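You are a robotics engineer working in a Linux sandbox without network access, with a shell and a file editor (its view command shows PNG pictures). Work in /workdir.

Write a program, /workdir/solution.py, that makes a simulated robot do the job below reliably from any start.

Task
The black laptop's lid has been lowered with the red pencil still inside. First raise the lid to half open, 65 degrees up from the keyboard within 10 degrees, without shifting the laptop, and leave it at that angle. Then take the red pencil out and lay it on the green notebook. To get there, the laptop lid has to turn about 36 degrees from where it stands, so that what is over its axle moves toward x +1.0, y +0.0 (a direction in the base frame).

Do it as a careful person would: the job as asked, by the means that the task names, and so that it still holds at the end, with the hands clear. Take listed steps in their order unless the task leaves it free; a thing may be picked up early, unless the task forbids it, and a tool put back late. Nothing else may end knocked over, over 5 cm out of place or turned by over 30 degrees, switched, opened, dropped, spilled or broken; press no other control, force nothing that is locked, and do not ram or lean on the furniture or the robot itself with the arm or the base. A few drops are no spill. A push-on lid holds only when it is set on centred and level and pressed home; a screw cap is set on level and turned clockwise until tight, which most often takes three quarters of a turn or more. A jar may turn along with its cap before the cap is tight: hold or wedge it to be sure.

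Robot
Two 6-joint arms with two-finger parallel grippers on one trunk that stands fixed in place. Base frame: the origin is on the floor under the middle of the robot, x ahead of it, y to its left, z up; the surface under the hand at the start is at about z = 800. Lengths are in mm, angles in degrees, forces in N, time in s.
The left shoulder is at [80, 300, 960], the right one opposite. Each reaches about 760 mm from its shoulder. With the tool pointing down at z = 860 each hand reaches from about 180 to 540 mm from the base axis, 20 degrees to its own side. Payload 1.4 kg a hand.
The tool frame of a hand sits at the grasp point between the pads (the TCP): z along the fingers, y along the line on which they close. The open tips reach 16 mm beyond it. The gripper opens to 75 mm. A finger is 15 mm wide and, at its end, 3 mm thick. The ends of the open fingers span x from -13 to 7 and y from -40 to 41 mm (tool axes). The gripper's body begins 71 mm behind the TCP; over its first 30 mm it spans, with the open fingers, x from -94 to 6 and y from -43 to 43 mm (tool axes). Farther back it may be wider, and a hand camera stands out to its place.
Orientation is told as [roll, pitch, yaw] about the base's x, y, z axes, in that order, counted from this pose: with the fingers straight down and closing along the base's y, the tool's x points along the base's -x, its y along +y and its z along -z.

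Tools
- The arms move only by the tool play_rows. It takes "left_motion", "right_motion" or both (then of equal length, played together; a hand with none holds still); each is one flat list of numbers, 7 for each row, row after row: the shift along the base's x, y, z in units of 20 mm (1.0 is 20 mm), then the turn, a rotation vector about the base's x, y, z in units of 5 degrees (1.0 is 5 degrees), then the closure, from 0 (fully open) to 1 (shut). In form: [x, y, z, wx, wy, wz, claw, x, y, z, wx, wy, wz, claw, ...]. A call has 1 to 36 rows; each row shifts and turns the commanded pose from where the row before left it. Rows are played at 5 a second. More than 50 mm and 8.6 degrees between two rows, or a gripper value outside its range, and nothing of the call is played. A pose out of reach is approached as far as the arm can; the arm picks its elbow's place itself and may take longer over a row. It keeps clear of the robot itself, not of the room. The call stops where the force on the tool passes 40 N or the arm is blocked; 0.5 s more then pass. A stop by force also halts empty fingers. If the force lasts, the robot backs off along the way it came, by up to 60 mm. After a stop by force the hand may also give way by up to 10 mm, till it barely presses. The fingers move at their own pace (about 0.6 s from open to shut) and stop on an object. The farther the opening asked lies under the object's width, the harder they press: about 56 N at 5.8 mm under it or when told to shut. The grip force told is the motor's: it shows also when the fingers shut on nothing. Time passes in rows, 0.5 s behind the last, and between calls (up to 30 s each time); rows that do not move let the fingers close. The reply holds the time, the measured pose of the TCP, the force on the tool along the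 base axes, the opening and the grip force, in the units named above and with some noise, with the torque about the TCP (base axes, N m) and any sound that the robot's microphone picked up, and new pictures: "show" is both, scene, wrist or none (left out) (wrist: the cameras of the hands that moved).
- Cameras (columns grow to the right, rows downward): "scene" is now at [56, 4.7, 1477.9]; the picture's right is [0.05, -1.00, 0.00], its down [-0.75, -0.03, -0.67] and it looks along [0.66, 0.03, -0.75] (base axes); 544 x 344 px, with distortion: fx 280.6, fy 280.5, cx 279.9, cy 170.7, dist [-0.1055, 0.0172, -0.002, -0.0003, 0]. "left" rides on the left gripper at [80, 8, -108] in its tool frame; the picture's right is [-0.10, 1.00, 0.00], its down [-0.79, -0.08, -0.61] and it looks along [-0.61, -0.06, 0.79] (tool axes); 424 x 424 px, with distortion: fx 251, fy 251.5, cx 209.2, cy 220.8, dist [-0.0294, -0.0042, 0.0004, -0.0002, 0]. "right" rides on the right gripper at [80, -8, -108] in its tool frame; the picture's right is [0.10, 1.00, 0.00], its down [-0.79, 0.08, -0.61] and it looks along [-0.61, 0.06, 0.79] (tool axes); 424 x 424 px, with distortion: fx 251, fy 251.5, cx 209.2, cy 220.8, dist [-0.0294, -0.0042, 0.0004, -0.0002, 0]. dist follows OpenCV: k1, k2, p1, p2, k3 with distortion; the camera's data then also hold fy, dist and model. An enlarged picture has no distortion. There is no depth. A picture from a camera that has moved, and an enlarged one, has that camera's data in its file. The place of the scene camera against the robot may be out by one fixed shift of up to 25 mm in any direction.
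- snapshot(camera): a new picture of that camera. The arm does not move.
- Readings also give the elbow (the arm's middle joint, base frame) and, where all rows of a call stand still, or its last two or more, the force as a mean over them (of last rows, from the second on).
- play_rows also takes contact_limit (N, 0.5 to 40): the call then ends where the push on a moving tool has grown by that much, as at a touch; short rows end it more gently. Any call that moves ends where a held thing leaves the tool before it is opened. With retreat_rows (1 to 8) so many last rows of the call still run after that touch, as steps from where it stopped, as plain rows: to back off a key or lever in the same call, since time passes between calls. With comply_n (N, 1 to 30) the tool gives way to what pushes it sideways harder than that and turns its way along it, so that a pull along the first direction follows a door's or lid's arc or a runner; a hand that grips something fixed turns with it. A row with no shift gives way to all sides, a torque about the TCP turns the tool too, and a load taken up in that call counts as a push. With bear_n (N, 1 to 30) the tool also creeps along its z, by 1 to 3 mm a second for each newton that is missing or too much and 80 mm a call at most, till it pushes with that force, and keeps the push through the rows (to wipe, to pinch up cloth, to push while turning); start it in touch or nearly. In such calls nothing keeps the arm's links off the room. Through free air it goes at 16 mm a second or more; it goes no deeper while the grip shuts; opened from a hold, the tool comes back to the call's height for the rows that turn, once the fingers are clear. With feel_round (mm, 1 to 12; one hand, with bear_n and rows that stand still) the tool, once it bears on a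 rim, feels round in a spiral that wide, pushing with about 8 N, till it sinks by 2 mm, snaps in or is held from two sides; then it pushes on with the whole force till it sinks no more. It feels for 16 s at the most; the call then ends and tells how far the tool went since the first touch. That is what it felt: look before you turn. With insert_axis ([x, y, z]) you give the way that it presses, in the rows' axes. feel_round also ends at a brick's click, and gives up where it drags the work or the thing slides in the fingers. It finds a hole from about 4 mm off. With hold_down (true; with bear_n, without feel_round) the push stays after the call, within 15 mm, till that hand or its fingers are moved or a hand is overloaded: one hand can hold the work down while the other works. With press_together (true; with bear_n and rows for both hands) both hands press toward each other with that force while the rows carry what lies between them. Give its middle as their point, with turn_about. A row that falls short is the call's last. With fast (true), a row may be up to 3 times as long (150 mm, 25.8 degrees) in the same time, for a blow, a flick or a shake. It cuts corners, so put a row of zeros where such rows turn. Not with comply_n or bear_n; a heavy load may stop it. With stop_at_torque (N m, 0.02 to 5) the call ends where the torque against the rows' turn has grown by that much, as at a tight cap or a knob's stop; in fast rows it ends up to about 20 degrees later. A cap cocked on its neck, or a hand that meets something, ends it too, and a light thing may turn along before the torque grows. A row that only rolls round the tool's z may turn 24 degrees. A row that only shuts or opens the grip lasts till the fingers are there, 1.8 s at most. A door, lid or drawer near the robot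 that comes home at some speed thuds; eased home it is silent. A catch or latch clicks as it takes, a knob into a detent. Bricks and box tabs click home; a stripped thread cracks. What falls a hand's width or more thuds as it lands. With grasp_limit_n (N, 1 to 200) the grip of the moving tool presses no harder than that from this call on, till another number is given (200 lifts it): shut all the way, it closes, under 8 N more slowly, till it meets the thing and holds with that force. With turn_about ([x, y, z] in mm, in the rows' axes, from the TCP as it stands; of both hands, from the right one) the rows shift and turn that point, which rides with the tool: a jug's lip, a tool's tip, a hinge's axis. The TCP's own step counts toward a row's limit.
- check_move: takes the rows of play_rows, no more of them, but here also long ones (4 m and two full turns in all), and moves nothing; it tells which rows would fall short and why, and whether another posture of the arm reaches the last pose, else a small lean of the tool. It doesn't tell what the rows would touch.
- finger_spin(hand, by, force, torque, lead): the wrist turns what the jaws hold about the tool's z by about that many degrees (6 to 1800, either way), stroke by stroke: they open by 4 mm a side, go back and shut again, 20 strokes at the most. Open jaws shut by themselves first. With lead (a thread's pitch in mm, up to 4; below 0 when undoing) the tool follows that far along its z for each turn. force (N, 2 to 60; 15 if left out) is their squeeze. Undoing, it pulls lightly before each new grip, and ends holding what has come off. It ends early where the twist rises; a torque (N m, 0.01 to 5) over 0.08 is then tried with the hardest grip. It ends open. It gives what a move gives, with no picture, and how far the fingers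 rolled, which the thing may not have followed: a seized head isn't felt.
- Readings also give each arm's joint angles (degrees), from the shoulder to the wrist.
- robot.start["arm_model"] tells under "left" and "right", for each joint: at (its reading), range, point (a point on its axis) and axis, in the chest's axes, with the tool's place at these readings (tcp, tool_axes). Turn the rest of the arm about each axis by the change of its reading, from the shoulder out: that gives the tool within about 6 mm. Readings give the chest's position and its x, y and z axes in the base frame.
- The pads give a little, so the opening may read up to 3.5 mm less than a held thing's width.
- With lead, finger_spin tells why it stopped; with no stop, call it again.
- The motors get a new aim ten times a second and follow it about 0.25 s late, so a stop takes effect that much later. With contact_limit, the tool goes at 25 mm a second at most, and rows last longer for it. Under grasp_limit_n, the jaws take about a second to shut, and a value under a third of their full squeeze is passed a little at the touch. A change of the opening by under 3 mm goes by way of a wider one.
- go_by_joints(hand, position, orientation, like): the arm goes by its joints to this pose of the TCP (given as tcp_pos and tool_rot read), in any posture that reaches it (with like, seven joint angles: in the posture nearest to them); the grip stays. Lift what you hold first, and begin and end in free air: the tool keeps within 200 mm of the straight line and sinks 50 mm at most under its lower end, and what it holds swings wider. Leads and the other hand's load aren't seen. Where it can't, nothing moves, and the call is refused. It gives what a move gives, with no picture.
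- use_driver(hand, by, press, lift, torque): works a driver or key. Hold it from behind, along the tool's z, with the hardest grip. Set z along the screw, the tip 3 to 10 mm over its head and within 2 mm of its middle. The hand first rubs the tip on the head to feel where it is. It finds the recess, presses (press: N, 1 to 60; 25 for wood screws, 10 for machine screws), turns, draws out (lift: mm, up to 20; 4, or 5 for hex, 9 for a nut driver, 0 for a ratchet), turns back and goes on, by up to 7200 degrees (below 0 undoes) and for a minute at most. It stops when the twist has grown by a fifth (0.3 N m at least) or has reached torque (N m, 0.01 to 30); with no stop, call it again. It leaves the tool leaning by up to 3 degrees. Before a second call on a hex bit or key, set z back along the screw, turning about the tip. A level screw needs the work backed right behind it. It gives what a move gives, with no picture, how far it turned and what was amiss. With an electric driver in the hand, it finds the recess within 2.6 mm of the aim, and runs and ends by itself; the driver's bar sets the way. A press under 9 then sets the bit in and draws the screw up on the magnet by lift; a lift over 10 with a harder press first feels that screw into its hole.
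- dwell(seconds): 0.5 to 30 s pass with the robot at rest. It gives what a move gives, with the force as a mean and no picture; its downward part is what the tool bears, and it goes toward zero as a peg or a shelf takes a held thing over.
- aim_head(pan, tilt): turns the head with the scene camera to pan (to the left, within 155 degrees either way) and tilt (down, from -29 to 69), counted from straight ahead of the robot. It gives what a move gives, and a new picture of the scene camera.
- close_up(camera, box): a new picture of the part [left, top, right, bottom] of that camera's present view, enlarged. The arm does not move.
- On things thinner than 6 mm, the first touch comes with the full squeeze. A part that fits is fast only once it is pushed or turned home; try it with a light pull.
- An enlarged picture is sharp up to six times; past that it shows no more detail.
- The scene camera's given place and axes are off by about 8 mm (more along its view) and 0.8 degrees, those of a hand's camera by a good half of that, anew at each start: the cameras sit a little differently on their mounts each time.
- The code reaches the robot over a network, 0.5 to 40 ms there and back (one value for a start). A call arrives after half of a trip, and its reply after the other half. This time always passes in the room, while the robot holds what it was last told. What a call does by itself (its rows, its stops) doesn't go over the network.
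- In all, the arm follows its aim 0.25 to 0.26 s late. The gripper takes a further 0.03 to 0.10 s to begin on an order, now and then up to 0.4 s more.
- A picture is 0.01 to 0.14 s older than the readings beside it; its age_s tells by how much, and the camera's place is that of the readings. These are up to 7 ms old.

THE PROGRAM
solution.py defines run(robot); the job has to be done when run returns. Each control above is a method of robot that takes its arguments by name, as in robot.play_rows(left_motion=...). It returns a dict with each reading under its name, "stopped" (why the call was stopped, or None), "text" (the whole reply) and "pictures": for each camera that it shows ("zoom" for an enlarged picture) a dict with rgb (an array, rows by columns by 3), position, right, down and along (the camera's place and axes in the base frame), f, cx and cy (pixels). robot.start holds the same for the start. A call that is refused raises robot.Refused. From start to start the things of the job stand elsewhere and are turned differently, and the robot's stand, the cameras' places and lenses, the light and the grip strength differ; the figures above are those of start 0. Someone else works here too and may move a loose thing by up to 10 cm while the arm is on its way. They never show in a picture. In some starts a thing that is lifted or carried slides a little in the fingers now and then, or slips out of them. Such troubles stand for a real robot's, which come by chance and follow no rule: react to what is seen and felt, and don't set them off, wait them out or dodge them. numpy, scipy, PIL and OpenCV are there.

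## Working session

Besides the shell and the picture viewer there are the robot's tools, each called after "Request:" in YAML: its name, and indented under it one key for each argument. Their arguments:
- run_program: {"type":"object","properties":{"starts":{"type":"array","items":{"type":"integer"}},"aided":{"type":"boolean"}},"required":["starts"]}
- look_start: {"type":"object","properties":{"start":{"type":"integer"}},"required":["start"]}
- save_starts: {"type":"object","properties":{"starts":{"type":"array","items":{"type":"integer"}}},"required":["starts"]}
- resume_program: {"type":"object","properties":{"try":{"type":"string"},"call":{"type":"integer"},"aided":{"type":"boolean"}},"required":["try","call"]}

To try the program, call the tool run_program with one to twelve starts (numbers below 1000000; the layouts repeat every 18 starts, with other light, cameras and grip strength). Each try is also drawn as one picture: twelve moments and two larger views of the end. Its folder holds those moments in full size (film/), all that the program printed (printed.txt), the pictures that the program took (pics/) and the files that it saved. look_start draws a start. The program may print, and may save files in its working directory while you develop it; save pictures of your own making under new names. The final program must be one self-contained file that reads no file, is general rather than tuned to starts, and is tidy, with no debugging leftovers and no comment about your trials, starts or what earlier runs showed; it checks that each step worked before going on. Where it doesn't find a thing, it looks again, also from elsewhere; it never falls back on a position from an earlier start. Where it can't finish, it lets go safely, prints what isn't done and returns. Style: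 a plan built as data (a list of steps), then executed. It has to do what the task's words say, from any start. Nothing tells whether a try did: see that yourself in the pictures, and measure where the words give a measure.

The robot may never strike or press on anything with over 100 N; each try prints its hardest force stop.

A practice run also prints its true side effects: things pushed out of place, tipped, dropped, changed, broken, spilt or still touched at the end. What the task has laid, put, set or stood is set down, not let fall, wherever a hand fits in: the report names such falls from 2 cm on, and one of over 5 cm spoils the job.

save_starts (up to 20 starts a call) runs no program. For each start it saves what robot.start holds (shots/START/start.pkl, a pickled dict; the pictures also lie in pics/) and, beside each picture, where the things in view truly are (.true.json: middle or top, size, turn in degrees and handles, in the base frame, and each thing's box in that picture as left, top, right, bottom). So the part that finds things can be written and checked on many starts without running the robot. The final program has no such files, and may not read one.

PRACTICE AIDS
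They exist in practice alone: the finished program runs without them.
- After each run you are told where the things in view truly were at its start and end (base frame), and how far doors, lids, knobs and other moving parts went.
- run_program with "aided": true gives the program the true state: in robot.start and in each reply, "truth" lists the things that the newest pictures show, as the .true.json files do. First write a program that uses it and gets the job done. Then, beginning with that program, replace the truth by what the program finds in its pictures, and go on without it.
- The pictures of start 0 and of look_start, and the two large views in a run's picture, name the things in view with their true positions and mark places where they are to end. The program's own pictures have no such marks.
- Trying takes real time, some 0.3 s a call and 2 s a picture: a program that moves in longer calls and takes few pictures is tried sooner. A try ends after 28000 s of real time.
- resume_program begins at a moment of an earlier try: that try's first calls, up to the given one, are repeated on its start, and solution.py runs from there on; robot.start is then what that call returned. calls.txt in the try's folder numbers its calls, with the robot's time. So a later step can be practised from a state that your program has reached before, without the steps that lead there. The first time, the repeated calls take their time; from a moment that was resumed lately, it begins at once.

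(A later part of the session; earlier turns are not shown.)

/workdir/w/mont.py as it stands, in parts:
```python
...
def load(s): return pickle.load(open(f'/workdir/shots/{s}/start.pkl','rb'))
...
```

```bash
cd /workdir; cat > w/kin.py <<'E'
import numpy as np,pickle
from scipy.spatial.transform import Rotation as Rot
from scipy.optimize import least_squares
D=pickle.load(open('/workdir/shots/0/start.pkl','rb'))
R0=np.diag([-1.,1,-1])
def rpy(r,p,y): return Rot.from_euler('xyz',[r,p,y],degrees=True).as_matrix()@R0
def fk(side,q,pts=False,D=D):
    m=D['arm_model'][side]
    R=np.eye(3);t=np.zeros(3);P=[]
    for i in range(7):
        a=np.array(m['axis'][i]);p=np.array(m['point'][i])
        P.append(R@p+t+[0,0,960])
        if i==2: continue
        Ri=Rot.from_rotvec(a/np.linalg.norm(a)*np.radians(q[i]-m['at'][i])).as_matrix()
        t=R@(p-Ri@p)+t;R=R@Ri
    out=(R@np.array(m['tcp'])+t+[0,0,960],R@np.array(m['tool_axes']).T)
    return out+(P,) if pts else out
def ik(side,p,R,q0=None):
    m=D['arm_model'][side];idx=[0,1,3,4,5,6]
    lo=np.array(m['range'])[idx,0];hi=np.array(m['range'])[idx,1]
    def f(x):
        q=np.zeros(7);q[idx]=x
        pp,RR=fk(side,q)
        return np.r_[pp-p,3*np.degrees(Rot.from_matrix(RR@R.T).as_rotvec())]
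    x0=np.array(m['at'] if q0 is None else q0)[idx]
    r=least_squares(f,np.clip(x0,lo+1,hi-1),bounds=(lo,hi))
    q=np.zeros(7);q[idx]=r.x
    return q,np.linalg.norm(r.fun)
if __name__=='__main__':
    np.set_printoptions(precision=0,suppress=True)
    for side in('left','right'):
        for p in([430,-38,845],[480,-88,845],[480,-138,845],[430,-138,845]):
            for pit in(15,25,35,45):
                q,e=ik(side,np.array(p),rpy(0,-pit,0));print(side,p,pit,q,round(e,1))
    for p in([386,236,825],[477,209,825],[342,208,825],[421,129,825],[470,184,825]):
        for pit in(25,35,40,45,50):
            yaw=np.degrees(np.arctan2(p[1]+300,p[0]-60))
            q,e=ik('right',np.array(p),rpy(0,-pit,yaw));print('place right',p,pit,round(yaw),q,round(e,1))
    for side in('left','right'):
      for p in([400,-110,920],[440,-110,930],[490,-160,930],[580,-160,1030],[580,-210,1030],[580,-50,1030]):
        for pit in(60,75,90):
            for yaw in (0,np.degrees(np.arctan2(p[1]-(300 if side=='left' else -300),p[0]-60))):
                q,e=ik(side,np.array(p),rpy(0,-pit,yaw));print('lid',side,p,pit,round(yaw),q,round(e,1))
E
python3 w/kin.py
cat > solution.py <<'E'
import pickle
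def run(robot):
    out=[]
    r=robot.close_up(camera='scene',box=[230,150,440,283]); out.append(r)
    print({k:(v if k!='rgb' else v.shape) for k,v in r['pictures']['zoom'].items()}); print(r['text'])
    r=robot.close_up(camera='scene',box=[240,190,330,270]); out.append(r)
    print({k:(v if k!='rgb' else v.shape) for k,v in r['pictures']['zoom'].items()})
    r=robot.close_up(camera='scene',box=[380,160,500,300]); out.append(r)
    r=robot.close_up(camera='scene',box=[100,110,260,300]); out.append(r)
    r=robot.close_up(camera='left',box=[100,150,320,370]); out.append(r)
    print({k:(v if k!='rgb' else v.shape) for k,v in r['pictures']['zoom'].items()})
    r=robot.close_up(camera='scene',box=[0,0,544,344]); out.append(r)
    print({k:(v if k!='rgb' else v.shape) for k,v in r['pictures']['zoom'].items()})
    print([m for m in dir(robot) if not m.startswith('_')])
    pickle.dump(out,open('out.pkl','wb'))
E
```

```text
left [430, -38, 845] 15 [ 42.  55.   0.  54.  60. 100.  41.] 0.0
left [430, -38, 845] 25 [ 45.  46.   0.  71.  45. 107.  42.] 0.0
left [430, -38, 845] 35 [ 47.  40.   0.  84.  31. 115.  42.] 0.0
left [430, -38, 845] 45 [ 50.  37.   0.  95.  16. 123.  40.] 0.0
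left [480, -88, 845] 15 [ 43.  76.   0.  14.  73. 100.  41.] 20.9
left [480, -88, 845] 25 [ 45.  76.   0.  14.  71. 107.  42.] 3.1
left [480, -88, 845] 35 [ 47.  59.   0.  50.  46. 115.  41.] 0.0
left [480, -88, 845] 45 [ 49.  52.   0.  67.  28. 122.  39.] 0.0
left [480, -138, 845] 15 [ 46.  77.   0.  14.  68. 101.  45.] 40.9
left [480, -138, 845] 25 [ 48.  77.   0.  14.  65. 108.  44.] 24.0
left [480, -138, 845] 35 [ 51.  78.   0.  14.  62. 116.  44.] 7.6
left [480, -138, 845] 45 [ 53.  65.   0.  41.  42. 124.  43.] 0.0
left [430, -138, 845] 15 [ 50.  76.   0.  14.  74. 101.  48.] 22.8
left [430, -138, 845] 25 [ 52.  76.   0.  14.  72. 109.  49.] 7.2
left [430, -138, 845] 35 [ 55.  64.   0.  40.  54. 118.  49.] 0.0
left [430, -138, 845] 45 [ 57.  56.   0.  59.  37. 126.  48.] 0.0
right [430, -38, 845] 15 [35. 41.  0. 78. 48. 99. 34.] 0.0
right [430, -38, 845] 25 [ 38.  34.   0.  91.  34. 105.  35.] 0.0
right [430, -38, 845] 35 [ 40.  29.   0. 103.  20. 112.  35.] 0.0
right [430, -38, 845] 45 [ 43.  26.   0. 113.   5. 119.  33.] 0.0
right [480, -88, 845] 15 [27. 45.  0. 72. 50. 97. 26.] 0.0
right [480, -88, 845] 25 [ 29.  37.   0.  87.  34. 102.  26.] 0.0
right [480, -88, 845] 35 [ 30.  31.   0. 100.  18. 107.  26.] 0.0
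right [480, -88, 845] 45 [ 32.  27.   0. 111.   1. 112.  24.] 0.0
right [480, -138, 845] 15 [21. 40.  0. 80. 45. 95. 20.] 0.0
right [480, -138, 845] 25 [23. 32.  0. 95. 29. 99. 21.] 0.0
right [480, -138, 845] 35 [ 24.  27.   0. 108.  13. 104.  20.] 0.0
right [480, -138, 845] 45 [ 26.  23.   0. 119.  -4. 108.  19.] 0.0
right [430, -138, 845] 15 [24. 30.  0. 96. 39. 96. 23.] 0.0
right [430, -138, 845] 25 [ 26.  24.   0. 109.  25. 100.  23.] 0.0
right [430, -138, 845] 35 [ 28.  18.   0. 120.  10. 105.  23.] 0.0
right [430, -138, 845] 45 [ 30.  15.   0. 130.  -6. 111.  22.] 0.0
place right [386, 236, 825] 25 59 [59. 80.  0. 14. 55. 90.  0.] 22.5
place right [386, 236, 825] 35 59 [59. 74.  0. 27. 44. 90.  0.] 0.0
place right [386, 236, 825] 40 59 [59. 64.  0. 48. 28. 90.  0.] 0.0
place right [386, 236, 825] 45 59 [59. 59.  0. 61. 15. 90.  0.] 0.0
place right [386, 236, 825] 50 59 [59. 56.  0. 70.  4. 90.  0.] 0.0
place right [477, 209, 825] 25 51 [51. 81.  0. 14. 50. 90.  0.] 40.2
place right [477, 209, 825] 35 51 [51. 81.  0. 14. 46. 90.  0.] 16.1
place right [477, 209, 825] 40 51 [51. 82.  0. 14. 43. 90.  0.] 4.1
place right [477, 209, 825] 45 51 [51. 70.  0. 39. 26. 90.  0.] 0.0
place right [477, 209, 825] 50 51 [51. 64.  0. 54. 12. 90.  0.] 0.0
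place right [342, 208, 825] 25 61 [61. 70.  0. 32. 53. 90.  0.] 0.0
place right [342, 208, 825] 35 61 [61. 55.  0. 64. 26. 90.  0.] 0.0
place right [342, 208, 825] 40 61 [61. 51.  0. 74. 15. 90.  0.] 0.0
place right [342, 208, 825] 45 61 [61. 48.  0. 82.  5. 90.  0.] 0.0
place right [342, 208, 825] 50 61 [61. 46.  0. 89. -5. 90.  0.] 0.0
place right [421, 129, 825] 25 50 [50. 60.  0. 51. 44. 90.  0.] 0.0
place right [421, 129, 825] 35 50 [50. 50.  0. 74. 22. 90.  0.] 0.0
place right [421, 129, 825] 40 50 [50. 46.  0. 82. 12. 90.  0.] 0.0
place right [421, 129, 825] 45 50 [50. 44.  0. 90.  2. 90.  0.] 0.0
place right [421, 129, 825] 50 50 [50. 42.  0. 96. -8. 90.  0.] 0.0
place right [470, 184, 825] 25 50 [50. 80.  0. 14. 54. 90.  0.] 26.5
place right [470, 184, 825] 35 50 [50. 80.  0. 14. 50. 90.  0.] 2.2
place right [470, 184, 825] 40 50 [50. 67.  0. 43. 30. 90.  0.] 0.0
place right [470, 184, 825] 45 50 [50. 61.  0. 57. 17. 90.  0.] 0.0
place right [470, 184, 825] 50 50 [50. 57.  0. 67.  6. 90.  0.] 0.0
lid left [400, -110, 920] 60 0 [ 62.  36.   0.  84.  20. 140.  43.] 0.0
lid left [400, -110, 920] 60 -50 [ 50.  24.   0. 109. -13.  90.   0.] 0.0
lid left [400, -110, 920] 75 0 [ 65.  36.   0.  99. -12. 151.  29.] 0.0
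lid left [400, -110, 920] 75 -50 [ 50.  25.   0. 123. -43.  90.   0.] 0.0
lid left [400, -110, 920] 90 0 [ 67.  44.   0. 108. -62. 157.   0.] 0.0
lid left [400, -110, 920] 90 -50 [ 50.  33.   0. 130. -73.  90.   0.] 0.0
lid left [440, -110, 930] 60 0 [ 58.  40.   0.  77.  20. 137.  38.] 0.0
lid left [440, -110, 930] 60 -47 [ 47.  28.   0. 100.  -8.  90.   0.] 0.0
lid left [440, -110, 930] 75 0 [ 61.  38.   0.  94. -13. 147.  25.] 0.0
lid left [440, -110, 930] 75 -47 [ 47.  28.   0. 115. -38.  90.   0.] 0.0
lid left [440, -110, 930] 90 0 [ 62.  45.   0. 103. -57. 152.   0.] 0.0
lid left [440, -110, 930] 90 -47 [ 47.  35.   0. 123. -68.  90.   0.] 0.0
lid left [490, -160, 930] 60 0 [ 56.  61.   0.  39.  36. 136.  37.] 0.0
lid left [490, -160, 930] 60 -47 [47. 43.  0. 76.  1. 90.  0.] 0.0
lid left [490, -160, 930] 75 0 [ 59.  53.   0.  67.  -3. 146.  23.] 0.0
lid left [490, -160, 930] 75 -47 [ 47.  40.   0.  94. -29.  90.   0.] 0.0
lid left [490, -160, 930] 90 0 [ 60.  57.   0.  78. -45. 150.   0.] 0.0
lid left [490, -160, 930] 90 -47 [ 47.  45.   0. 102. -57.  90.   0.] 0.0
lid left [580, -160, 1030] 60 0 [ 49.  67.   0.  14.  37. 129.  23.] 39.0
lid left [580, -160, 1030] 60 -41 [41. 66.  0. 14. 37. 90.  0.] 13.9
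lid left [580, -160, 1030] 75 0 [ 51.  71.   0.  14.  25. 137.  15.] 11.8
lid left [580, -160, 1030] 75 -41 [41. 50.  0. 53.  2. 90.  0.] 0.0
lid left [580, -160, 1030] 90 0 [ 52.  62.   0.  43. -16. 142.   0.] 0.0
lid left [580, -160, 1030] 90 -41 [ 41.  46.   0.  73. -29.  90.   0.] 0.0
lid left [580, -210, 1030] 60 0 [ 52.  70.   0.  14.  29. 129.  21.] 61.5
lid left [580, -210, 1030] 60 -44 [44. 68.  0. 14. 29. 90.  0.] 34.1
lid left [580, -210, 1030] 75 0 [ 53.  73.   0.  14.  15. 137.  12.] 36.4
lid left [580, -210, 1030] 75 -44 [44. 70.  0. 14. 21. 90.  0.] 1.1
lid left [580, -210, 1030] 90 0 [ 55.  79.   0.  14.  -5. 142.  -1.] 16.7
lid left [580, -210, 1030] 90 -44 [ 44.  56.   0.  56. -22.  90.   0.] 0.0
lid left [580, -50, 1030] 60 0 [ 41.  53.   0.  32.  42. 125.  24.] 0.0
lid left [580, -50, 1030] 60 -34 [34. 40.  0. 58. 22. 90.  0.] 0.0
lid left [580, -50, 1030] 75 0 [ 43.  40.   0.  69.   2. 132.  14.] 0.0
lid left [580, -50, 1030] 75 -34 [ 34.  32.   0.  83. -10.  90.   0.] 0.0
lid left [580, -50, 1030] 90 0 [ 45.  39.   0.  85. -35. 135.   0.] 0.0
lid left [580, -50, 1030] 90 -34 [ 34.  32.   0.  98. -40.  90.   0.] 0.0
lid right [400, -110, 920] 60 0 [ 41.  -0.   0. 137.  -9. 125.  24.] 0.0
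lid right [400, -110, 920] 60 29 [ 29.  -5.   0. 144. -19.  90.   0.] 0.0
lid right [400, -110, 920] 75 0 [ 45.   4.   0. 150. -43. 133.  14.] 0.0
lid right [400, -110, 920] 75 29 [ 29.  -1.   0. 157. -51.  90.   0.] 0.0
lid right [400, -110, 920] 90 0 [ 48.  21.   0. 157. -88. 138.   0.] 0.0
lid right [400, -110, 920] 90 29 [ 29.  15.   0. 164. -88.  90.   0.] 4.2
lid right [440, -110, 930] 60 0 [ 36.   5.   0. 129.  -9. 121.  20.] 0.0
lid right [440, -110, 930] 60 27 [ 27.   1.   0. 135. -16.  90.   0.] 0.0
lid right [440, -110, 930] 75 0 [ 39.   7.   0. 142. -41. 128.  12.] 0.0
lid right [440, -110, 930] 75 27 [ 27.   4.   0. 149. -47.  90.   0.] 0.0
lid right [440, -110, 930] 90 0 [ 42.  21.   0. 150. -81. 132.   0.] 0.0
lid right [440, -110, 930] 90 27 [ 27.  18.   0. 157. -84.  90.   0.] 0.0
lid right [490, -160, 930] 60 0 [ 24.   9.   0. 126. -12. 111.  13.] 0.0
lid right [490, -160, 930] 60 18 [ 18.   7.   0. 129. -16.  90.   0.] 0.0
lid right [490, -160, 930] 75 0 [ 27.  11.   0. 139. -43. 116.   7.] 0.0
lid right [490, -160, 930] 75 18 [ 18.   9.   0. 142. -46.  90.   0.] 0.0
lid right [490, -160, 930] 90 0 [ 28.  22.   0. 147. -79. 118.   0.] 0.0
lid right [490, -160, 930] 90 18 [ 18.  21.   0. 150. -81.  90.   0.] 0.0
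lid right [580, -160, 1030] 60 0 [ 19.  19.   0.  89.  13. 107.  10.] 0.0
lid right [580, -160, 1030] 60 15 [15. 18.  0. 91. 11. 90.  0.] 0.0
lid right [580, -160, 1030] 75 0 [ 21.  14.   0. 108. -16. 110.   6.] 0.0
lid right [580, -160, 1030] 75 15 [ 15.  13.   0. 110. -18.  90.   0.] 0.0
lid right [580, -160, 1030] 90 0 [ 22.  17.   0. 120. -47. 112.   0.] 0.0
lid right [580, -160, 1030] 90 15 [ 15.  15.   0. 123. -48.  90.   0.] 0.0
lid right [580, -210, 1030] 60 0 [ 13.  16.   0.  93.  11. 101.   6.] 0.0
lid right [580, -210, 1030] 60 10 [10. 16.  0. 94. 10. 90.  0.] 0.0
lid right [580, -210, 1030] 75 0 [ 14.  11.   0. 112. -18. 103.   4.] 0.0
lid right [580, -210, 1030] 75 10 [ 10.  11.   0. 113. -18.  90.   0.] 0.0
lid right [580, -210, 1030] 90 0 [ 14.  14.   0. 124. -48. 104.   0.] 0.0
lid right [580, -210, 1030] 90 10 [ 10.  13.   0. 125. -48.  90.   0.] 0.0
lid right [580, -50, 1030] 60 0 [ 32.  31.   0.  71.  22. 117.  17.] 0.0
lid right [580, -50, 1030] 60 26 [26. 27.  0. 79. 15. 90.  0.] 0.0
lid right [580, -50, 1030] 75 0 [ 34.  25.   0.  93. -10. 123.  10.] 0.0
lid right [580, -50, 1030] 75 26 [ 26.  21.   0.  99. -15.  90.   0.] 0.0
lid right [580, -50, 1030] 90 0 [ 35.  27.   0. 106. -43. 125.   0.] 0.0
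lid right [580, -50, 1030] 90 26 [ 26.  22.   0. 112. -45.  90.   0.] 0.0
```

Request:
run_program:
  starts: [0]
  aided: true

```text
start 0: the program ran to its end; ended at 0 s after 6 calls; force stops 0; side effects: none; picture: runs/003_start0/film.png
truly, at the start (base frame, mm): laptop lid middle [517.0, -110.0, 896.0], turned to 29.0 degrees (shut 0.0, open 130.0); pencil middle [430.0, -38.0, 834.0], turned 0.0 degrees; notebook middle [386.0, 236.0, 806.0], turned 79.0 degrees; right arrow key middle [480.0, -261.0, 831.0], slid to -0.0 (shut 0.0, open 2.0); down arrow key middle [480.0, -241.0, 831.0], slid to -0.0 (shut 0.0, open 2.0); touchpad menu button middle [392.0, -134.0, 831.0], slid to -0.0 (shut 0.0, open 1.0); left arrow key middle [480.0, -222.0, 831.0], slid to -0.0 (shut 0.0, open 2.0); end key middle [500.0, -261.0, 831.0], slid to -0.0 (shut 0.0, open 2.0); second control key middle [480.0, -201.0, 831.0], slid to -0.0 (shut 0.0, open 2.0); up arrow key middle [500.0, -241.0, 831.0], slid to -0.0 (shut 0.0, open 2.0); flat usb plug middle [445.0, 96.0, 818.0], turned 180.0 degrees; second shift key middle [500.0, -215.0, 831.0], slid to -0.0 (shut 0.0, open 2.0); menu key middle [480.0, -179.0, 831.0], slid to -0.0 (shut 0.0, open 2.0); usb stick middle [602.0, 244.0, 804.0], turned -110.0 degrees; page down key middle [519.0, -261.0, 831.0], slid to -0.0 (shut 0.0, open 2.0); slash key middle [500.0, -189.0, 831.0], slid to -0.0 (shut 0.0, open 2.0)
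truly, at the end (base frame, mm): laptop lid middle [517.0, -110.0, 896.0], turned to 29.0 degrees (shut 0.0, open 130.0); pencil middle [430.0, -38.0, 834.0], turned 0.0 degrees; notebook middle [386.0, 236.0, 806.0], turned 79.0 degrees; right arrow key middle [480.0, -261.0, 831.0], slid to -0.0 (shut 0.0, open 2.0); down arrow key middle [480.0, -241.0, 831.0], slid to -0.0 (shut 0.0, open 2.0); touchpad menu button middle [392.0, -134.0, 831.0], slid to -0.0 (shut 0.0, open 1.0); left arrow key middle [480.0, -222.0, 831.0], slid to -0.0 (shut 0.0, open 2.0); end key middle [500.0, -261.0, 831.0], slid to -0.0 (shut 0.0, open 2.0); second control key middle [480.0, -201.0, 831.0], slid to -0.0 (shut 0.0, open 2.0); up arrow key middle [500.0, -241.0, 831.0], slid to -0.0 (shut 0.0, open 2.0); flat usb plug middle [445.0, 96.0, 818.0], turned 180.0 degrees; second shift key middle [500.0, -215.0, 831.0], slid to -0.0 (shut 0.0, open 2.0); menu key middle [480.0, -179.0, 831.0], slid to -0.0 (shut 0.0, open 2.0); usb stick middle [602.0, 244.0, 804.0], turned -110.0 degrees; page down key middle [519.0, -261.0, 831.0], slid to -0.0 (shut 0.0, open 2.0); slash key middle [500.0, -189.0, 831.0], slid to -0.0 (shut 0.0, open 2.0)
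truly, parts that move: laptop lid turns from 0 (shut) to 130 (open) degrees: 29 at the start, 29 to 29 on the way, 29 at the end; right arrow key slides from 0 (shut) to 2 (open) mm: -0 at the start, -0 to -0 on the way, -0 at the end; down arrow key slides from 0 (shut) to 2 (open) mm: -0 at the start, -0 to -0 on the way, -0 at the end; touchpad menu button slides from 0 (shut) to 1 (open) mm: -0 at the start, -0 to -0 on the way, -0 at the end; left arrow key slides from 0 (shut) to 2 (open) mm: -0 at the start, -0 to -0 on the way, -0 at the end; end key slides from 0 (shut) to 2 (open) mm: -0 at the start, -0 to -0 on the way, -0 at the end; second control key slides from 0 (shut) to 2 (open) mm: -0 at the start, -0 to -0 on the way, -0 at the end; up arrow key slides from 0 (shut) to 2 (open) mm: -0 at the start, -0 to -0 on the way, -0 at the end
{'position': array([  56. ,    4.7, 1477.9]), 'right': array([ 0.0453, -0.999 ,  0.    ]), 'down': array([-0.7461, -0.0338, -0.665 ]), 'along': array([ 0.6643,  0.0301, -0.7469]), 'f': 690.6, 'cx': 126.2, 'cy': 52.3, 'age_s': 0.032, 'rgb': (346, 544, 3)}
2.46 times; it has an f, cx and cy of its own
{'position': array([  56. ,    4.7, 1477.9]), 'right': array([ 0.0453, -0.999 ,  0.    ]), 'down': array([-0.7461, -0.0338, -0.665 ]), 'along': array([ 0.6643,  0.0301, -0.7469]), 'f': 1183.4, 'cx': 249.7, 'cy': -81.8, 'age_s': 0.018, 'rgb': (346, 544, 3)}
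{'position': array([317.4, 307.4, 992.3]), 'right': array([ 0.1033,  0.9946, -0.0078]), 'down': array([ 0.7834, -0.0765,  0.6169]), 'along': array([ 0.6129, -0.0699, -0.7871]), 'f': 475.4, 'cx': 210.3, 'cy': 135.9, 'age_s': 0.02, 'rgb': (424, 424, 3)}
{'position': array([  56. ,    4.7, 1477.9]), 'right': array([ 0.0453, -0.999 ,  0.    ]), 'down': array([-0.7461, -0.0338, -0.665 ]), 'along': array([ 0.6643,  0.0301, -0.7469]), 'f': 242.4, 'cx': 280.6, 'cy': 169.6, 'age_s': 0.035, 'rgb': (346, 544, 3)}
['Refused', 'start']
```

```bash
cd /workdir; ls -R runs/003_start0; cat runs/003_start0/calls.txt; python3 -c "
import pickle,cv2,numpy as np
o=pickle.load(open('runs/003_start0/out.pkl','rb'))
print(o[0].keys()); print(o[0]['truth'][:3] if 'truth' in o[0] else None)
ims=[r['pictures']['zoom']['rgb'][:,:,::-1] for r in o]
a=np.vstack([np.hstack(ims[:2]),np.hstack(ims[2:4])])
a=((a/255.)**0.6*255).astype(np.uint8)
cv2.imwrite('w/a.png',cv2.resize(a,None,fx=1.5,fy=1.5,interpolation=cv2.INTER_CUBIC))
"
```

```text
runs/003_start0:
calls.txt
film
film.png
out.pkl
pics
printed.txt
solution.py

runs/003_start0/film:
00_0s.png
01_0s.png
02_0s.png
03_0s.png
04_0s.png
05_0s.png
06_0s.png
07_0s.png
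08_0s.png
09_0s.png
10_0s.png
11_0s.png

runs/003_start0/pics:
000_left.json
000_left.png
000_right.json
000_right.png
000_scene.json
000_scene.png
001_zoom.json
001_zoom.png
002_zoom.json
002_zoom.png
003_zoom.json
003_zoom.png
004_zoom.json
004_zoom.png
005_zoom.json
005_zoom.png
006_zoom.json
006_zoom.png
1 0.0 s close_up
2 0.0 s close_up
3 0.1 s close_up
4 0.1 s close_up
5 0.1 s close_up
6 0.1 s close_up
dict_keys(['stopped', 'text', '2.46 times; it has an f, cx and cy of its own', 'truth', 'pictures'])
[{'name': 'laptop lid', 'centre': [517.0, -110.0, 896.0], 'handles': [[418.0, -109.0, 950.0]], 'moves': 'turns', 'axis': [0.0, 1.0, -0.01], 'pivot': [620.0, -110.0, 829.0], 'now': 29.0, 'shut_open': [0.0, 130.0]}, {'name': 'pencil', 'centre': [430.0, -38.0, 834.0], 'size': [172.0, 8.0, 8.0], 'yaw': 0.0, 'tilt': 9, 'foot_top_z': [829.0, 840.0]}, {'name': 'notebook', 'centre': [386.0, 236.0, 806.0], 'size': [155.0, 210.0, 13.0], 'yaw': 79.0, 'tilt': 0, 'foot_top_z': [800.0, 813.0]}]
```

View /workdir/w/a.png

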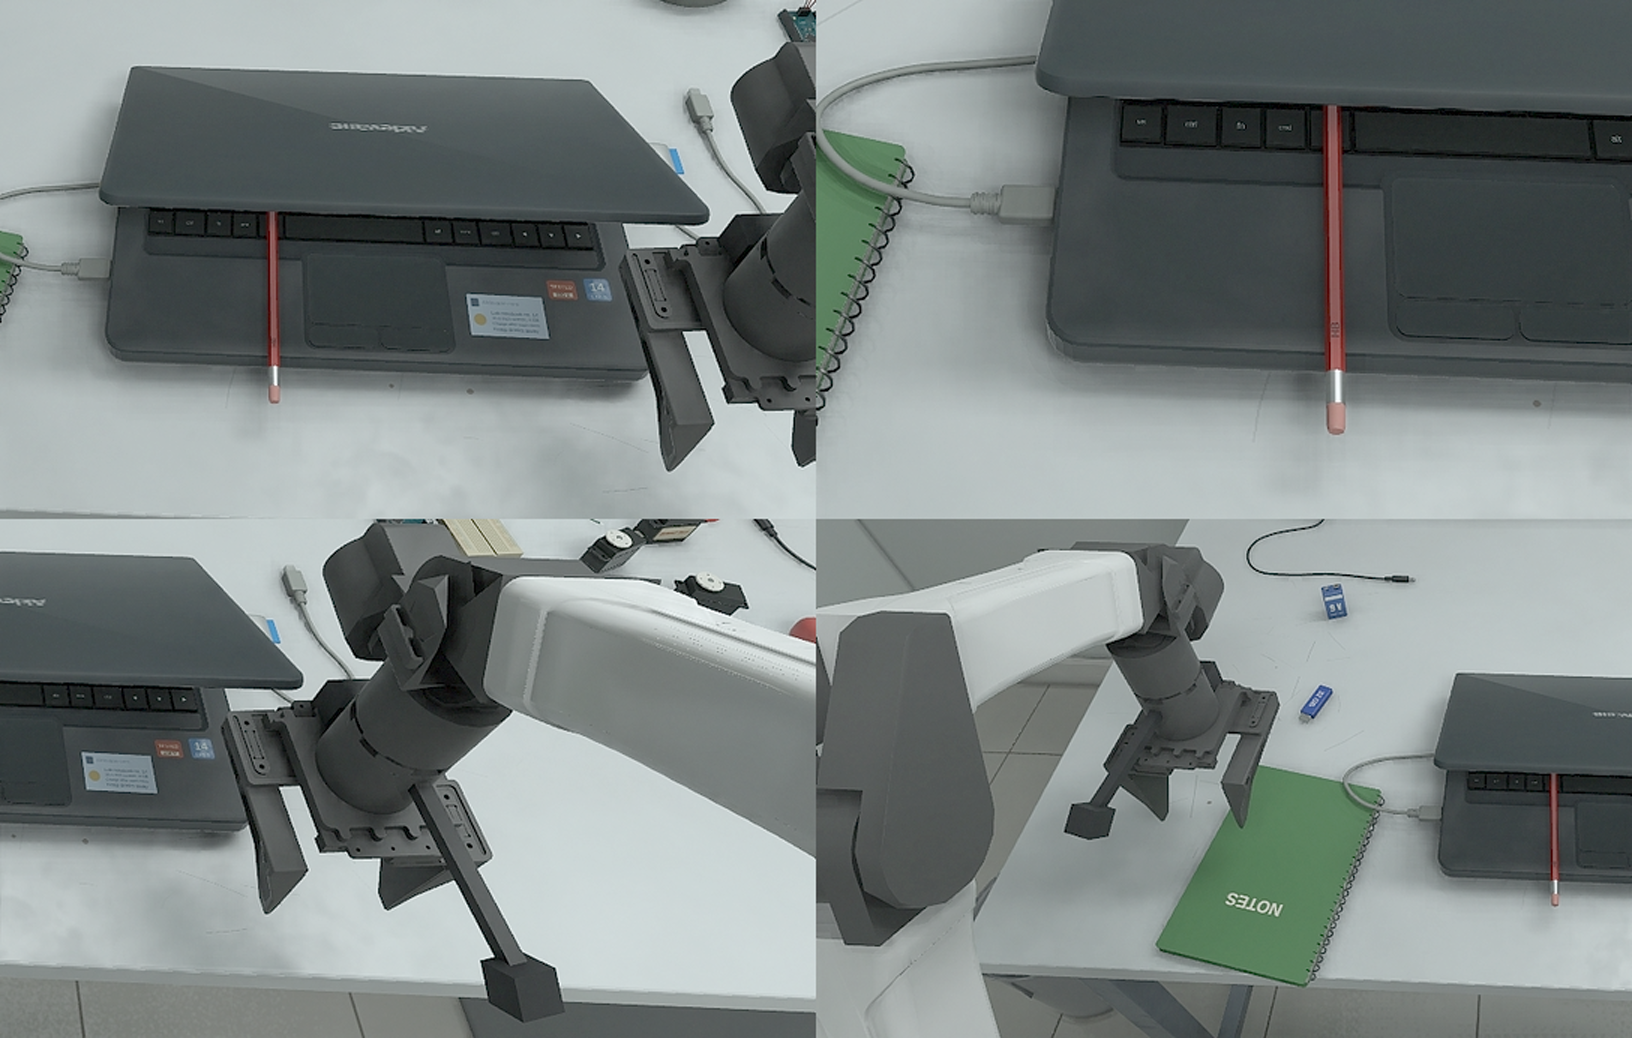

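View /workdir/runs/003_start0/film.png

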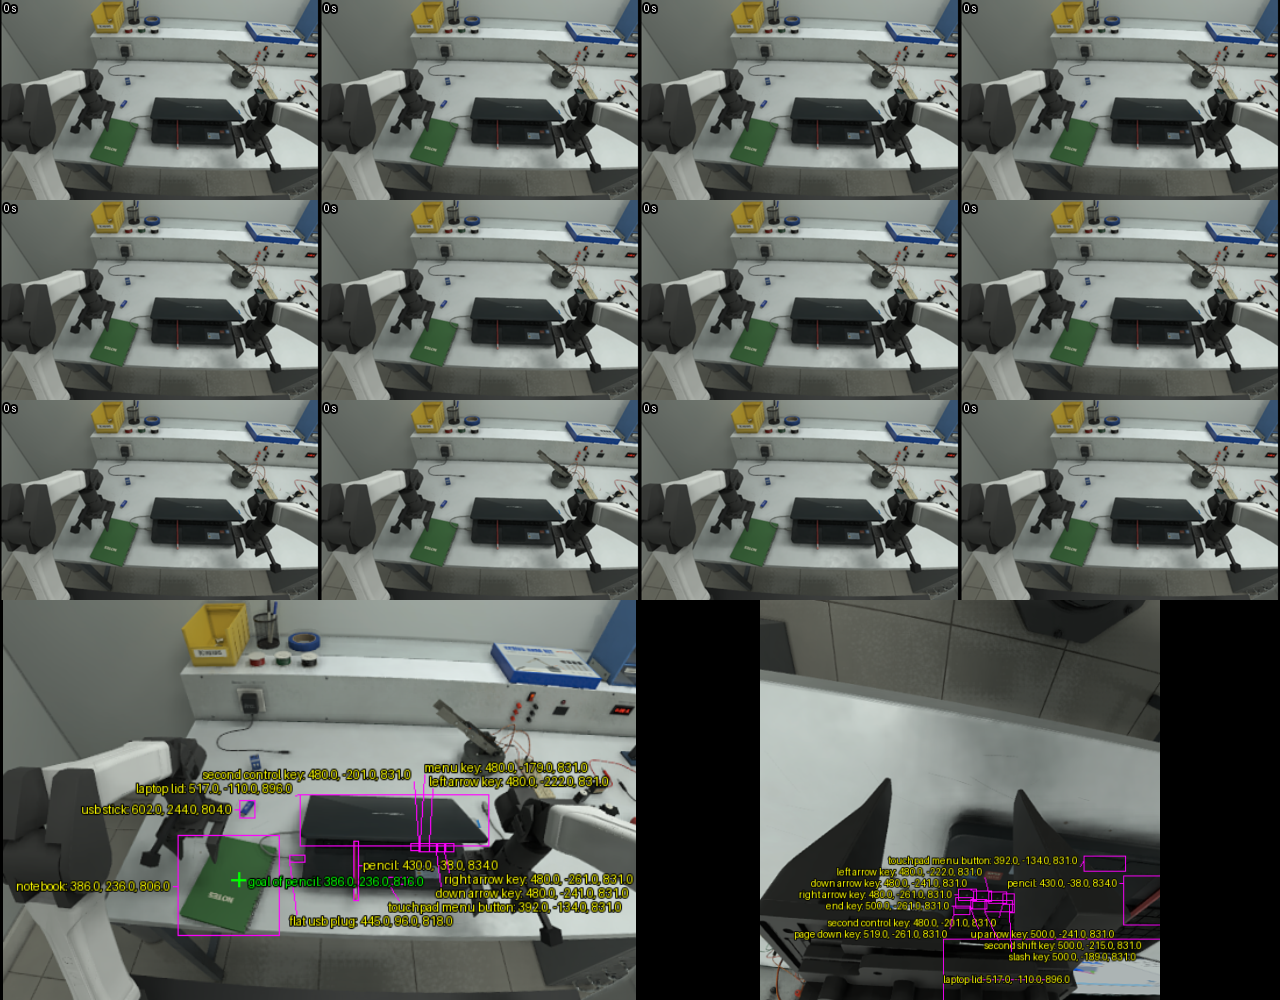

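```bash
cd /workdir; cat > w/lib0.py <<'E'
import pickle
import numpy as np
from scipy.spatial.transform import Rotation as Rot
np.set_printoptions(precision=1,suppress=True,linewidth=200)
R0=np.diag([-1.,1,-1])
def rpy(r,p,y): return Rot.from_euler('xyz',[r,p,y],degrees=True).as_matrix()@R0
def rot(axis,deg): return Rot.from_rotvec(np.array(axis,float)*np.radians(deg)).as_matrix()
def ori(pitch,yaw=0,spin=0): return rpy(0,-pitch,yaw)@rot([0,0,1],spin)
class B:
    def __init__(s,robot):
        s.r=robot;s.last=robot.start;s.claw={'left':0.,'right':0.};s.log=[]
    def pose(s,h): return np.array(s.last[h+'_tcp_pos']),rpy(*s.last[h+'_tool_rot'])
    def rel(s,h,d,w=(0,0,0),claw=None,step=30,hold=1,tag='',**kw):
        if claw is not None: s.claw[h]=claw
        d=np.array(d,float);w=np.array(w,float)
        n=max(1,int(np.ceil(max(np.linalg.norm(d)/step,np.linalg.norm(w)/6))))
        rows=[list(d/n/20)+list(w/n/5)+[s.claw[h]]]*n+[[0]*6+[s.claw[h]]]*hold
        p0,_=s.pose(h)
        r=s.r.play_rows(**{h+'_motion':[float(v) for x in rows for v in x]},**kw)
        s.last=r;s.log.append((tag,r))
        p1,_=s.pose(h)
        print(tag,h,'t',r['t'],'cmd',d,'got',p1-p0,'at',p1,r[h+'_tool_rot'],'F',r[h+'_ft_force'],'op',r[h+'_opening'],r['stopped'])
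        return r
    def to(s,h,p,R,**kw):
        p0,Ra=s.pose(h)
        return s.rel(h,np.array(p)-p0,np.degrees(Rot.from_matrix(R@Ra.T).as_rotvec()),**kw)
    def pic(s,cam,box=None,tag=''):
        r=s.r.snapshot(camera=cam) if box is None else s.r.close_up(camera=cam,box=[int(v) for v in box])
        s.log.append((tag,r));return r
    def truth(s,name):
        for t,r in s.log[::-1]+[('',s.r.start)]:
            for x in r.get('truth',[]):
                if x['name']==name: return x
    def save(s): pickle.dump(s.log,open('out.pkl','wb'))
E
cat w/lib0.py - > solution.py <<'E'
def run(robot):
    b=B(robot)
    b.rel('right',[-40,-40,40],tag='back')
    print(b.last['text'])
    b.rel('right',[0,0,0],tag='still')
    b.rel('left',[-40,120,80],tag='park')
    r=robot.aim_head(pan=0,tilt=55); b.log.append(('head',r)); print(r['text'])
    L=b.truth('laptop lid');piv=np.array(L['pivot'])
    b.to('right',[300,-300,980],ori(40,0,0),tag='pitch',claw=1)
    b.to('right',piv+[-260,-30,100],ori(75,0,-90),tag='pre',show='both')
    b.to('right',piv+[-260,-30,100],ori(75,0,-90),tag='pre2',show='both')
    b.pic('scene',[200,80,480,260],'z')
    for d in ([2,0,0],[2,0,0],[-2,0,0],[-2,0,0],[0,2,0],[0,2,0],[0,-2,0],[0,-2,0],[0,0,2],[0,0,2],[0,0,2],[0,0,-2],[0,0,-2],[0,0,-2]):
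        b.rel('right',d,tag='small')
    def arc(a,r=212): return piv+[-r*np.cos(np.radians(a)),-30,r*np.sin(np.radians(a))]
    R=ori(75,0,-90);tip=R[:,2]*16
    b.to('right',arc(22)-tip,R,tag='in',step=15,show='both')
    for a in range(26,66,5):
        b.to('right',arc(a)-tip,R,tag=f'arc{a}',step=6,show='both')
        print(b.truth('laptop lid'))
    b.pic('scene',[200,40,480,220],'z')
    b.rel('right',[-100,0,-30],tag='out',show='both')
    print(b.truth('laptop lid'))
    b.to('right',[300,-340,980],ori(40,0,0),tag='away',show='both')
    b.pic('scene',[220,60,460,240],'z')
    b.save()
E
```

```text
(no output)
```

Request:
run_program:
  starts: [0]
  aided: true

```text
start 0: the program ran to its end; ended at 44 s after 35 calls; force stops 0; side effects: none; picture: runs/004_start0/film.png
truly, at the start (base frame, mm): laptop lid middle [517.0, -110.0, 896.0], turned to 29.0 degrees (shut 0.0, open 130.0); pencil middle [430.0, -38.0, 834.0], turned 0.0 degrees; notebook middle [386.0, 236.0, 806.0], turned 79.0 degrees; right arrow key middle [480.0, -261.0, 831.0], slid to -0.0 (shut 0.0, open 2.0); down arrow key middle [480.0, -241.0, 831.0], slid to -0.0 (shut 0.0, open 2.0); touchpad menu button middle [392.0, -134.0, 831.0], slid to -0.0 (shut 0.0, open 1.0); left arrow key middle [480.0, -222.0, 831.0], slid to -0.0 (shut 0.0, open 2.0); end key middle [500.0, -261.0, 831.0], slid to -0.0 (shut 0.0, open 2.0); second control key middle [480.0, -201.0, 831.0], slid to -0.0 (shut 0.0, open 2.0); up arrow key middle [500.0, -241.0, 831.0], slid to -0.0 (shut 0.0, open 2.0); flat usb plug middle [445.0, 96.0, 818.0], turned 180.0 degrees; second shift key middle [500.0, -215.0, 831.0], slid to -0.0 (shut 0.0, open 2.0); menu key middle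 [480.0, -179.0, 831.0], slid to -0.0 (shut 0.0, open 2.0); usb stick middle [602.0, 244.0, 804.0], turned -110.0 degrees; page down key middle [519.0, -261.0, 831.0], slid to -0.0 (shut 0.0, open 2.0); slash key middle [500.0, -189.0, 831.0], slid to -0.0 (shut 0.0, open 2.0)
truly, at the end (base frame, mm): laptop lid middle [567.0, -110.0, 940.0], turned to 60.3 degrees (shut 0.0, open 130.0); pencil middle [430.0, -38.0, 834.0], turned 0.0 degrees; notebook middle [386.0, 236.0, 806.0], turned 79.0 degrees; right arrow key middle [480.0, -261.0, 831.0], slid to -0.0 (shut 0.0, open 2.0); down arrow key middle [480.0, -241.0, 831.0], slid to -0.0 (shut 0.0, open 2.0); end key middle [500.0, -261.0, 831.0], slid to -0.0 (shut 0.0, open 2.0); left arrow key middle [480.0, -222.0, 831.0], slid to -0.0 (shut 0.0, open 2.0); up arrow key middle [500.0, -241.0, 831.0], slid to -0.0 (shut 0.0, open 2.0); touchpad menu button middle [392.0, -134.0, 830.0], slid to -0.0 (shut 0.0, open 1.0); second control key middle [480.0, -201.0, 831.0], slid to -0.0 (shut 0.0, open 2.0); page down key middle [519.0, -261.0, 831.0], slid to -0.0 (shut 0.0, open 2.0); second shift key middle [500.0, -215.0, 831.0], slid to -0.0 (shut 0.0, open 2.0); menu key middle [480.0, -179.0, 830.0], slid to -0.0 (shut 0.0, open 2.0); enter key middle [519.0, -230.0, 831.0], slid to -0.0 (shut 0.0, open 2.0); page up key middle [538.0, -261.0, 831.0], slid to -0.0 (shut 0.0, open 2.0); slash key middle [500.0, -189.0, 831.0], slid to -0.0 (shut 0.0, open 2.0)
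truly, parts that move: laptop lid turns from 0 (shut) to 130 (open) degrees: 29 at the start, 29 to 60.3 on the way, 60.3 at the end; right arrow key slides from 0 (shut) to 2 (open) mm: -0 at the start, -0 to -0 on the way, -0 at the end; down arrow key slides from 0 (shut) to 2 (open) mm: -0 at the start, -0 to -0 on the way, -0 at the end; touchpad menu button slides from 0 (shut) to 1 (open) mm: -0 at the start, -0 to -0 on the way, -0 at the end; left arrow key slides from 0 (shut) to 2 (open) mm: -0 at the start, -0 to -0 on the way, -0 at the end; end key slides from 0 (shut) to 2 (open) mm: -0 at the start, -0 to -0 on the way, -0 at the end; second control key slides from 0 (shut) to 2 (open) mm: -0 at the start, -0 to -0 on the way, -0 at the end; up arrow key slides from 0 (shut) to 2 (open) mm: -0 at the start, -0 to -0 on the way, -0 at the end
 0.6, -6.5] op 0.2 None
{'name': 'laptop lid', 'centre': [520.0, -109.0, 900.0], 'handles': [[423.0, -109.0, 957.0]], 'moves': 'turns', 'axis': [0.0, 1.0, -0.01], 'pivot': [620.0, -110.0, 829.0], 'now': 31.1, 'shut_open': [0.0, 130.0]}
arc41 right t 33.3 cmd [18.6  1.8 34.6] got [20.4  0.9 26.3] at [ 446.3 -140.9  963.9] [-73.8, 0.8, 89.5] F [-3.0, -0.3, -7.0] op 0.2 None
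{'name': 'laptop lid', 'centre': [531.0, -109.0, 914.0], 'handles': [[445.0, -109.0, 986.0]], 'moves': 'turns', 'axis': [0.0, 1.0, -0.01], 'pivot': [620.0, -110.0, 829.0], 'now': 39.8, 'shut_open': [0.0, 130.0]}
arc46 right t 35.0 cmd [11.   0.9 21.7] got [13.8  3.  28.2] at [ 460.1 -137.9  992.1] [-76.3, -1.1, 89.6] F [-2.6, 0.4, -5.1] op 0.2 None
{'name': 'laptop lid', 'centre': [544.0, -109.0, 925.0], 'handles': [[467.0, -109.0, 1008.0]], 'moves': 'turns', 'axis': [0.0, 1.0, -0.01], 'pivot': [620.0, -110.0, 829.0], 'now': 47.4, 'shut_open': [0.0, 130.0]}
arc51 right t 36.3 cmd [11.  -2.1  5.8] got [11.4 -0.4 10.4] at [ 471.5 -138.3 1002.5] [-76.2, -0.7, 89.8] F [-6.0, -0.8, -5.2] op 0.2 None
{'name': 'laptop lid', 'centre': [550.0, -109.0, 930.0], 'handles': [[479.0, -109.0, 1017.0]], 'moves': 'turns', 'axis': [0.0, 1.0, -0.01], 'pivot': [620.0, -110.0, 829.0], 'now': 51.2, 'shut_open': [0.0, 130.0]}
arc56 right t 37.6 cmd [14.5 -1.7  6.4] got [14.  -1.9 11.1] at [ 485.5 -140.2 1013.6] [-75.5, -0.6, 89.9] F [-4.4, -0.2, -4.2] op 0.2 None
{'name': 'laptop lid', 'centre': [558.0, -109.0, 935.0], 'handles': [[494.0, -108.0, 1027.0]], 'moves': 'turns', 'axis': [0.0, 1.0, -0.01], 'pivot': [620.0, -110.0, 829.0], 'now': 55.5, 'shut_open': [0.0, 130.0]}
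arc61 right t 39.0 cmd [16.3  0.2  5. ] got [16.  -0.4 10.9] at [ 501.5 -140.6 1024.5] [-75.6, -0.9, 89.9] F [-7.4, -1.8, -2.3] op 0.2 None
{'name': 'laptop lid', 'centre': [567.0, -109.0, 940.0], 'handles': [[511.0, -108.0, 1037.0]], 'moves': 'turns', 'axis': [0.0, 1.0, -0.01], 'pivot': [620.0, -110.0, 829.0], 'now': 60.3, 'shut_open': [0.0, 130.0]}
out right t 40.5 cmd [-100.    0.  -30.] got [-90.6   4.  -11.7] at [ 410.9 -136.6 1012.8] [-78.7, -1.9, 90.3] F [3.1, 1.9, 0.1] op 0.2 None
{'name': 'laptop lid', 'centre': [567.0, -110.0, 940.0], 'handles': [[510.0, -109.0, 1037.0]], 'moves': 'turns', 'axis': [0.0, 1.0, 0.0], 'pivot': [620.0, -110.0, 829.0], 'now': 60.3, 'shut_open': [0.0, 130.0]}
away right t 44.4 cmd [-110.9 -203.4  -32.8] got [-111.4 -205.2  -30. ] at [ 299.5 -341.8  982.8] [-0.1, -40.1, -0.9] F [-1.3, 1.8, -2.5] op 0.2 None
```

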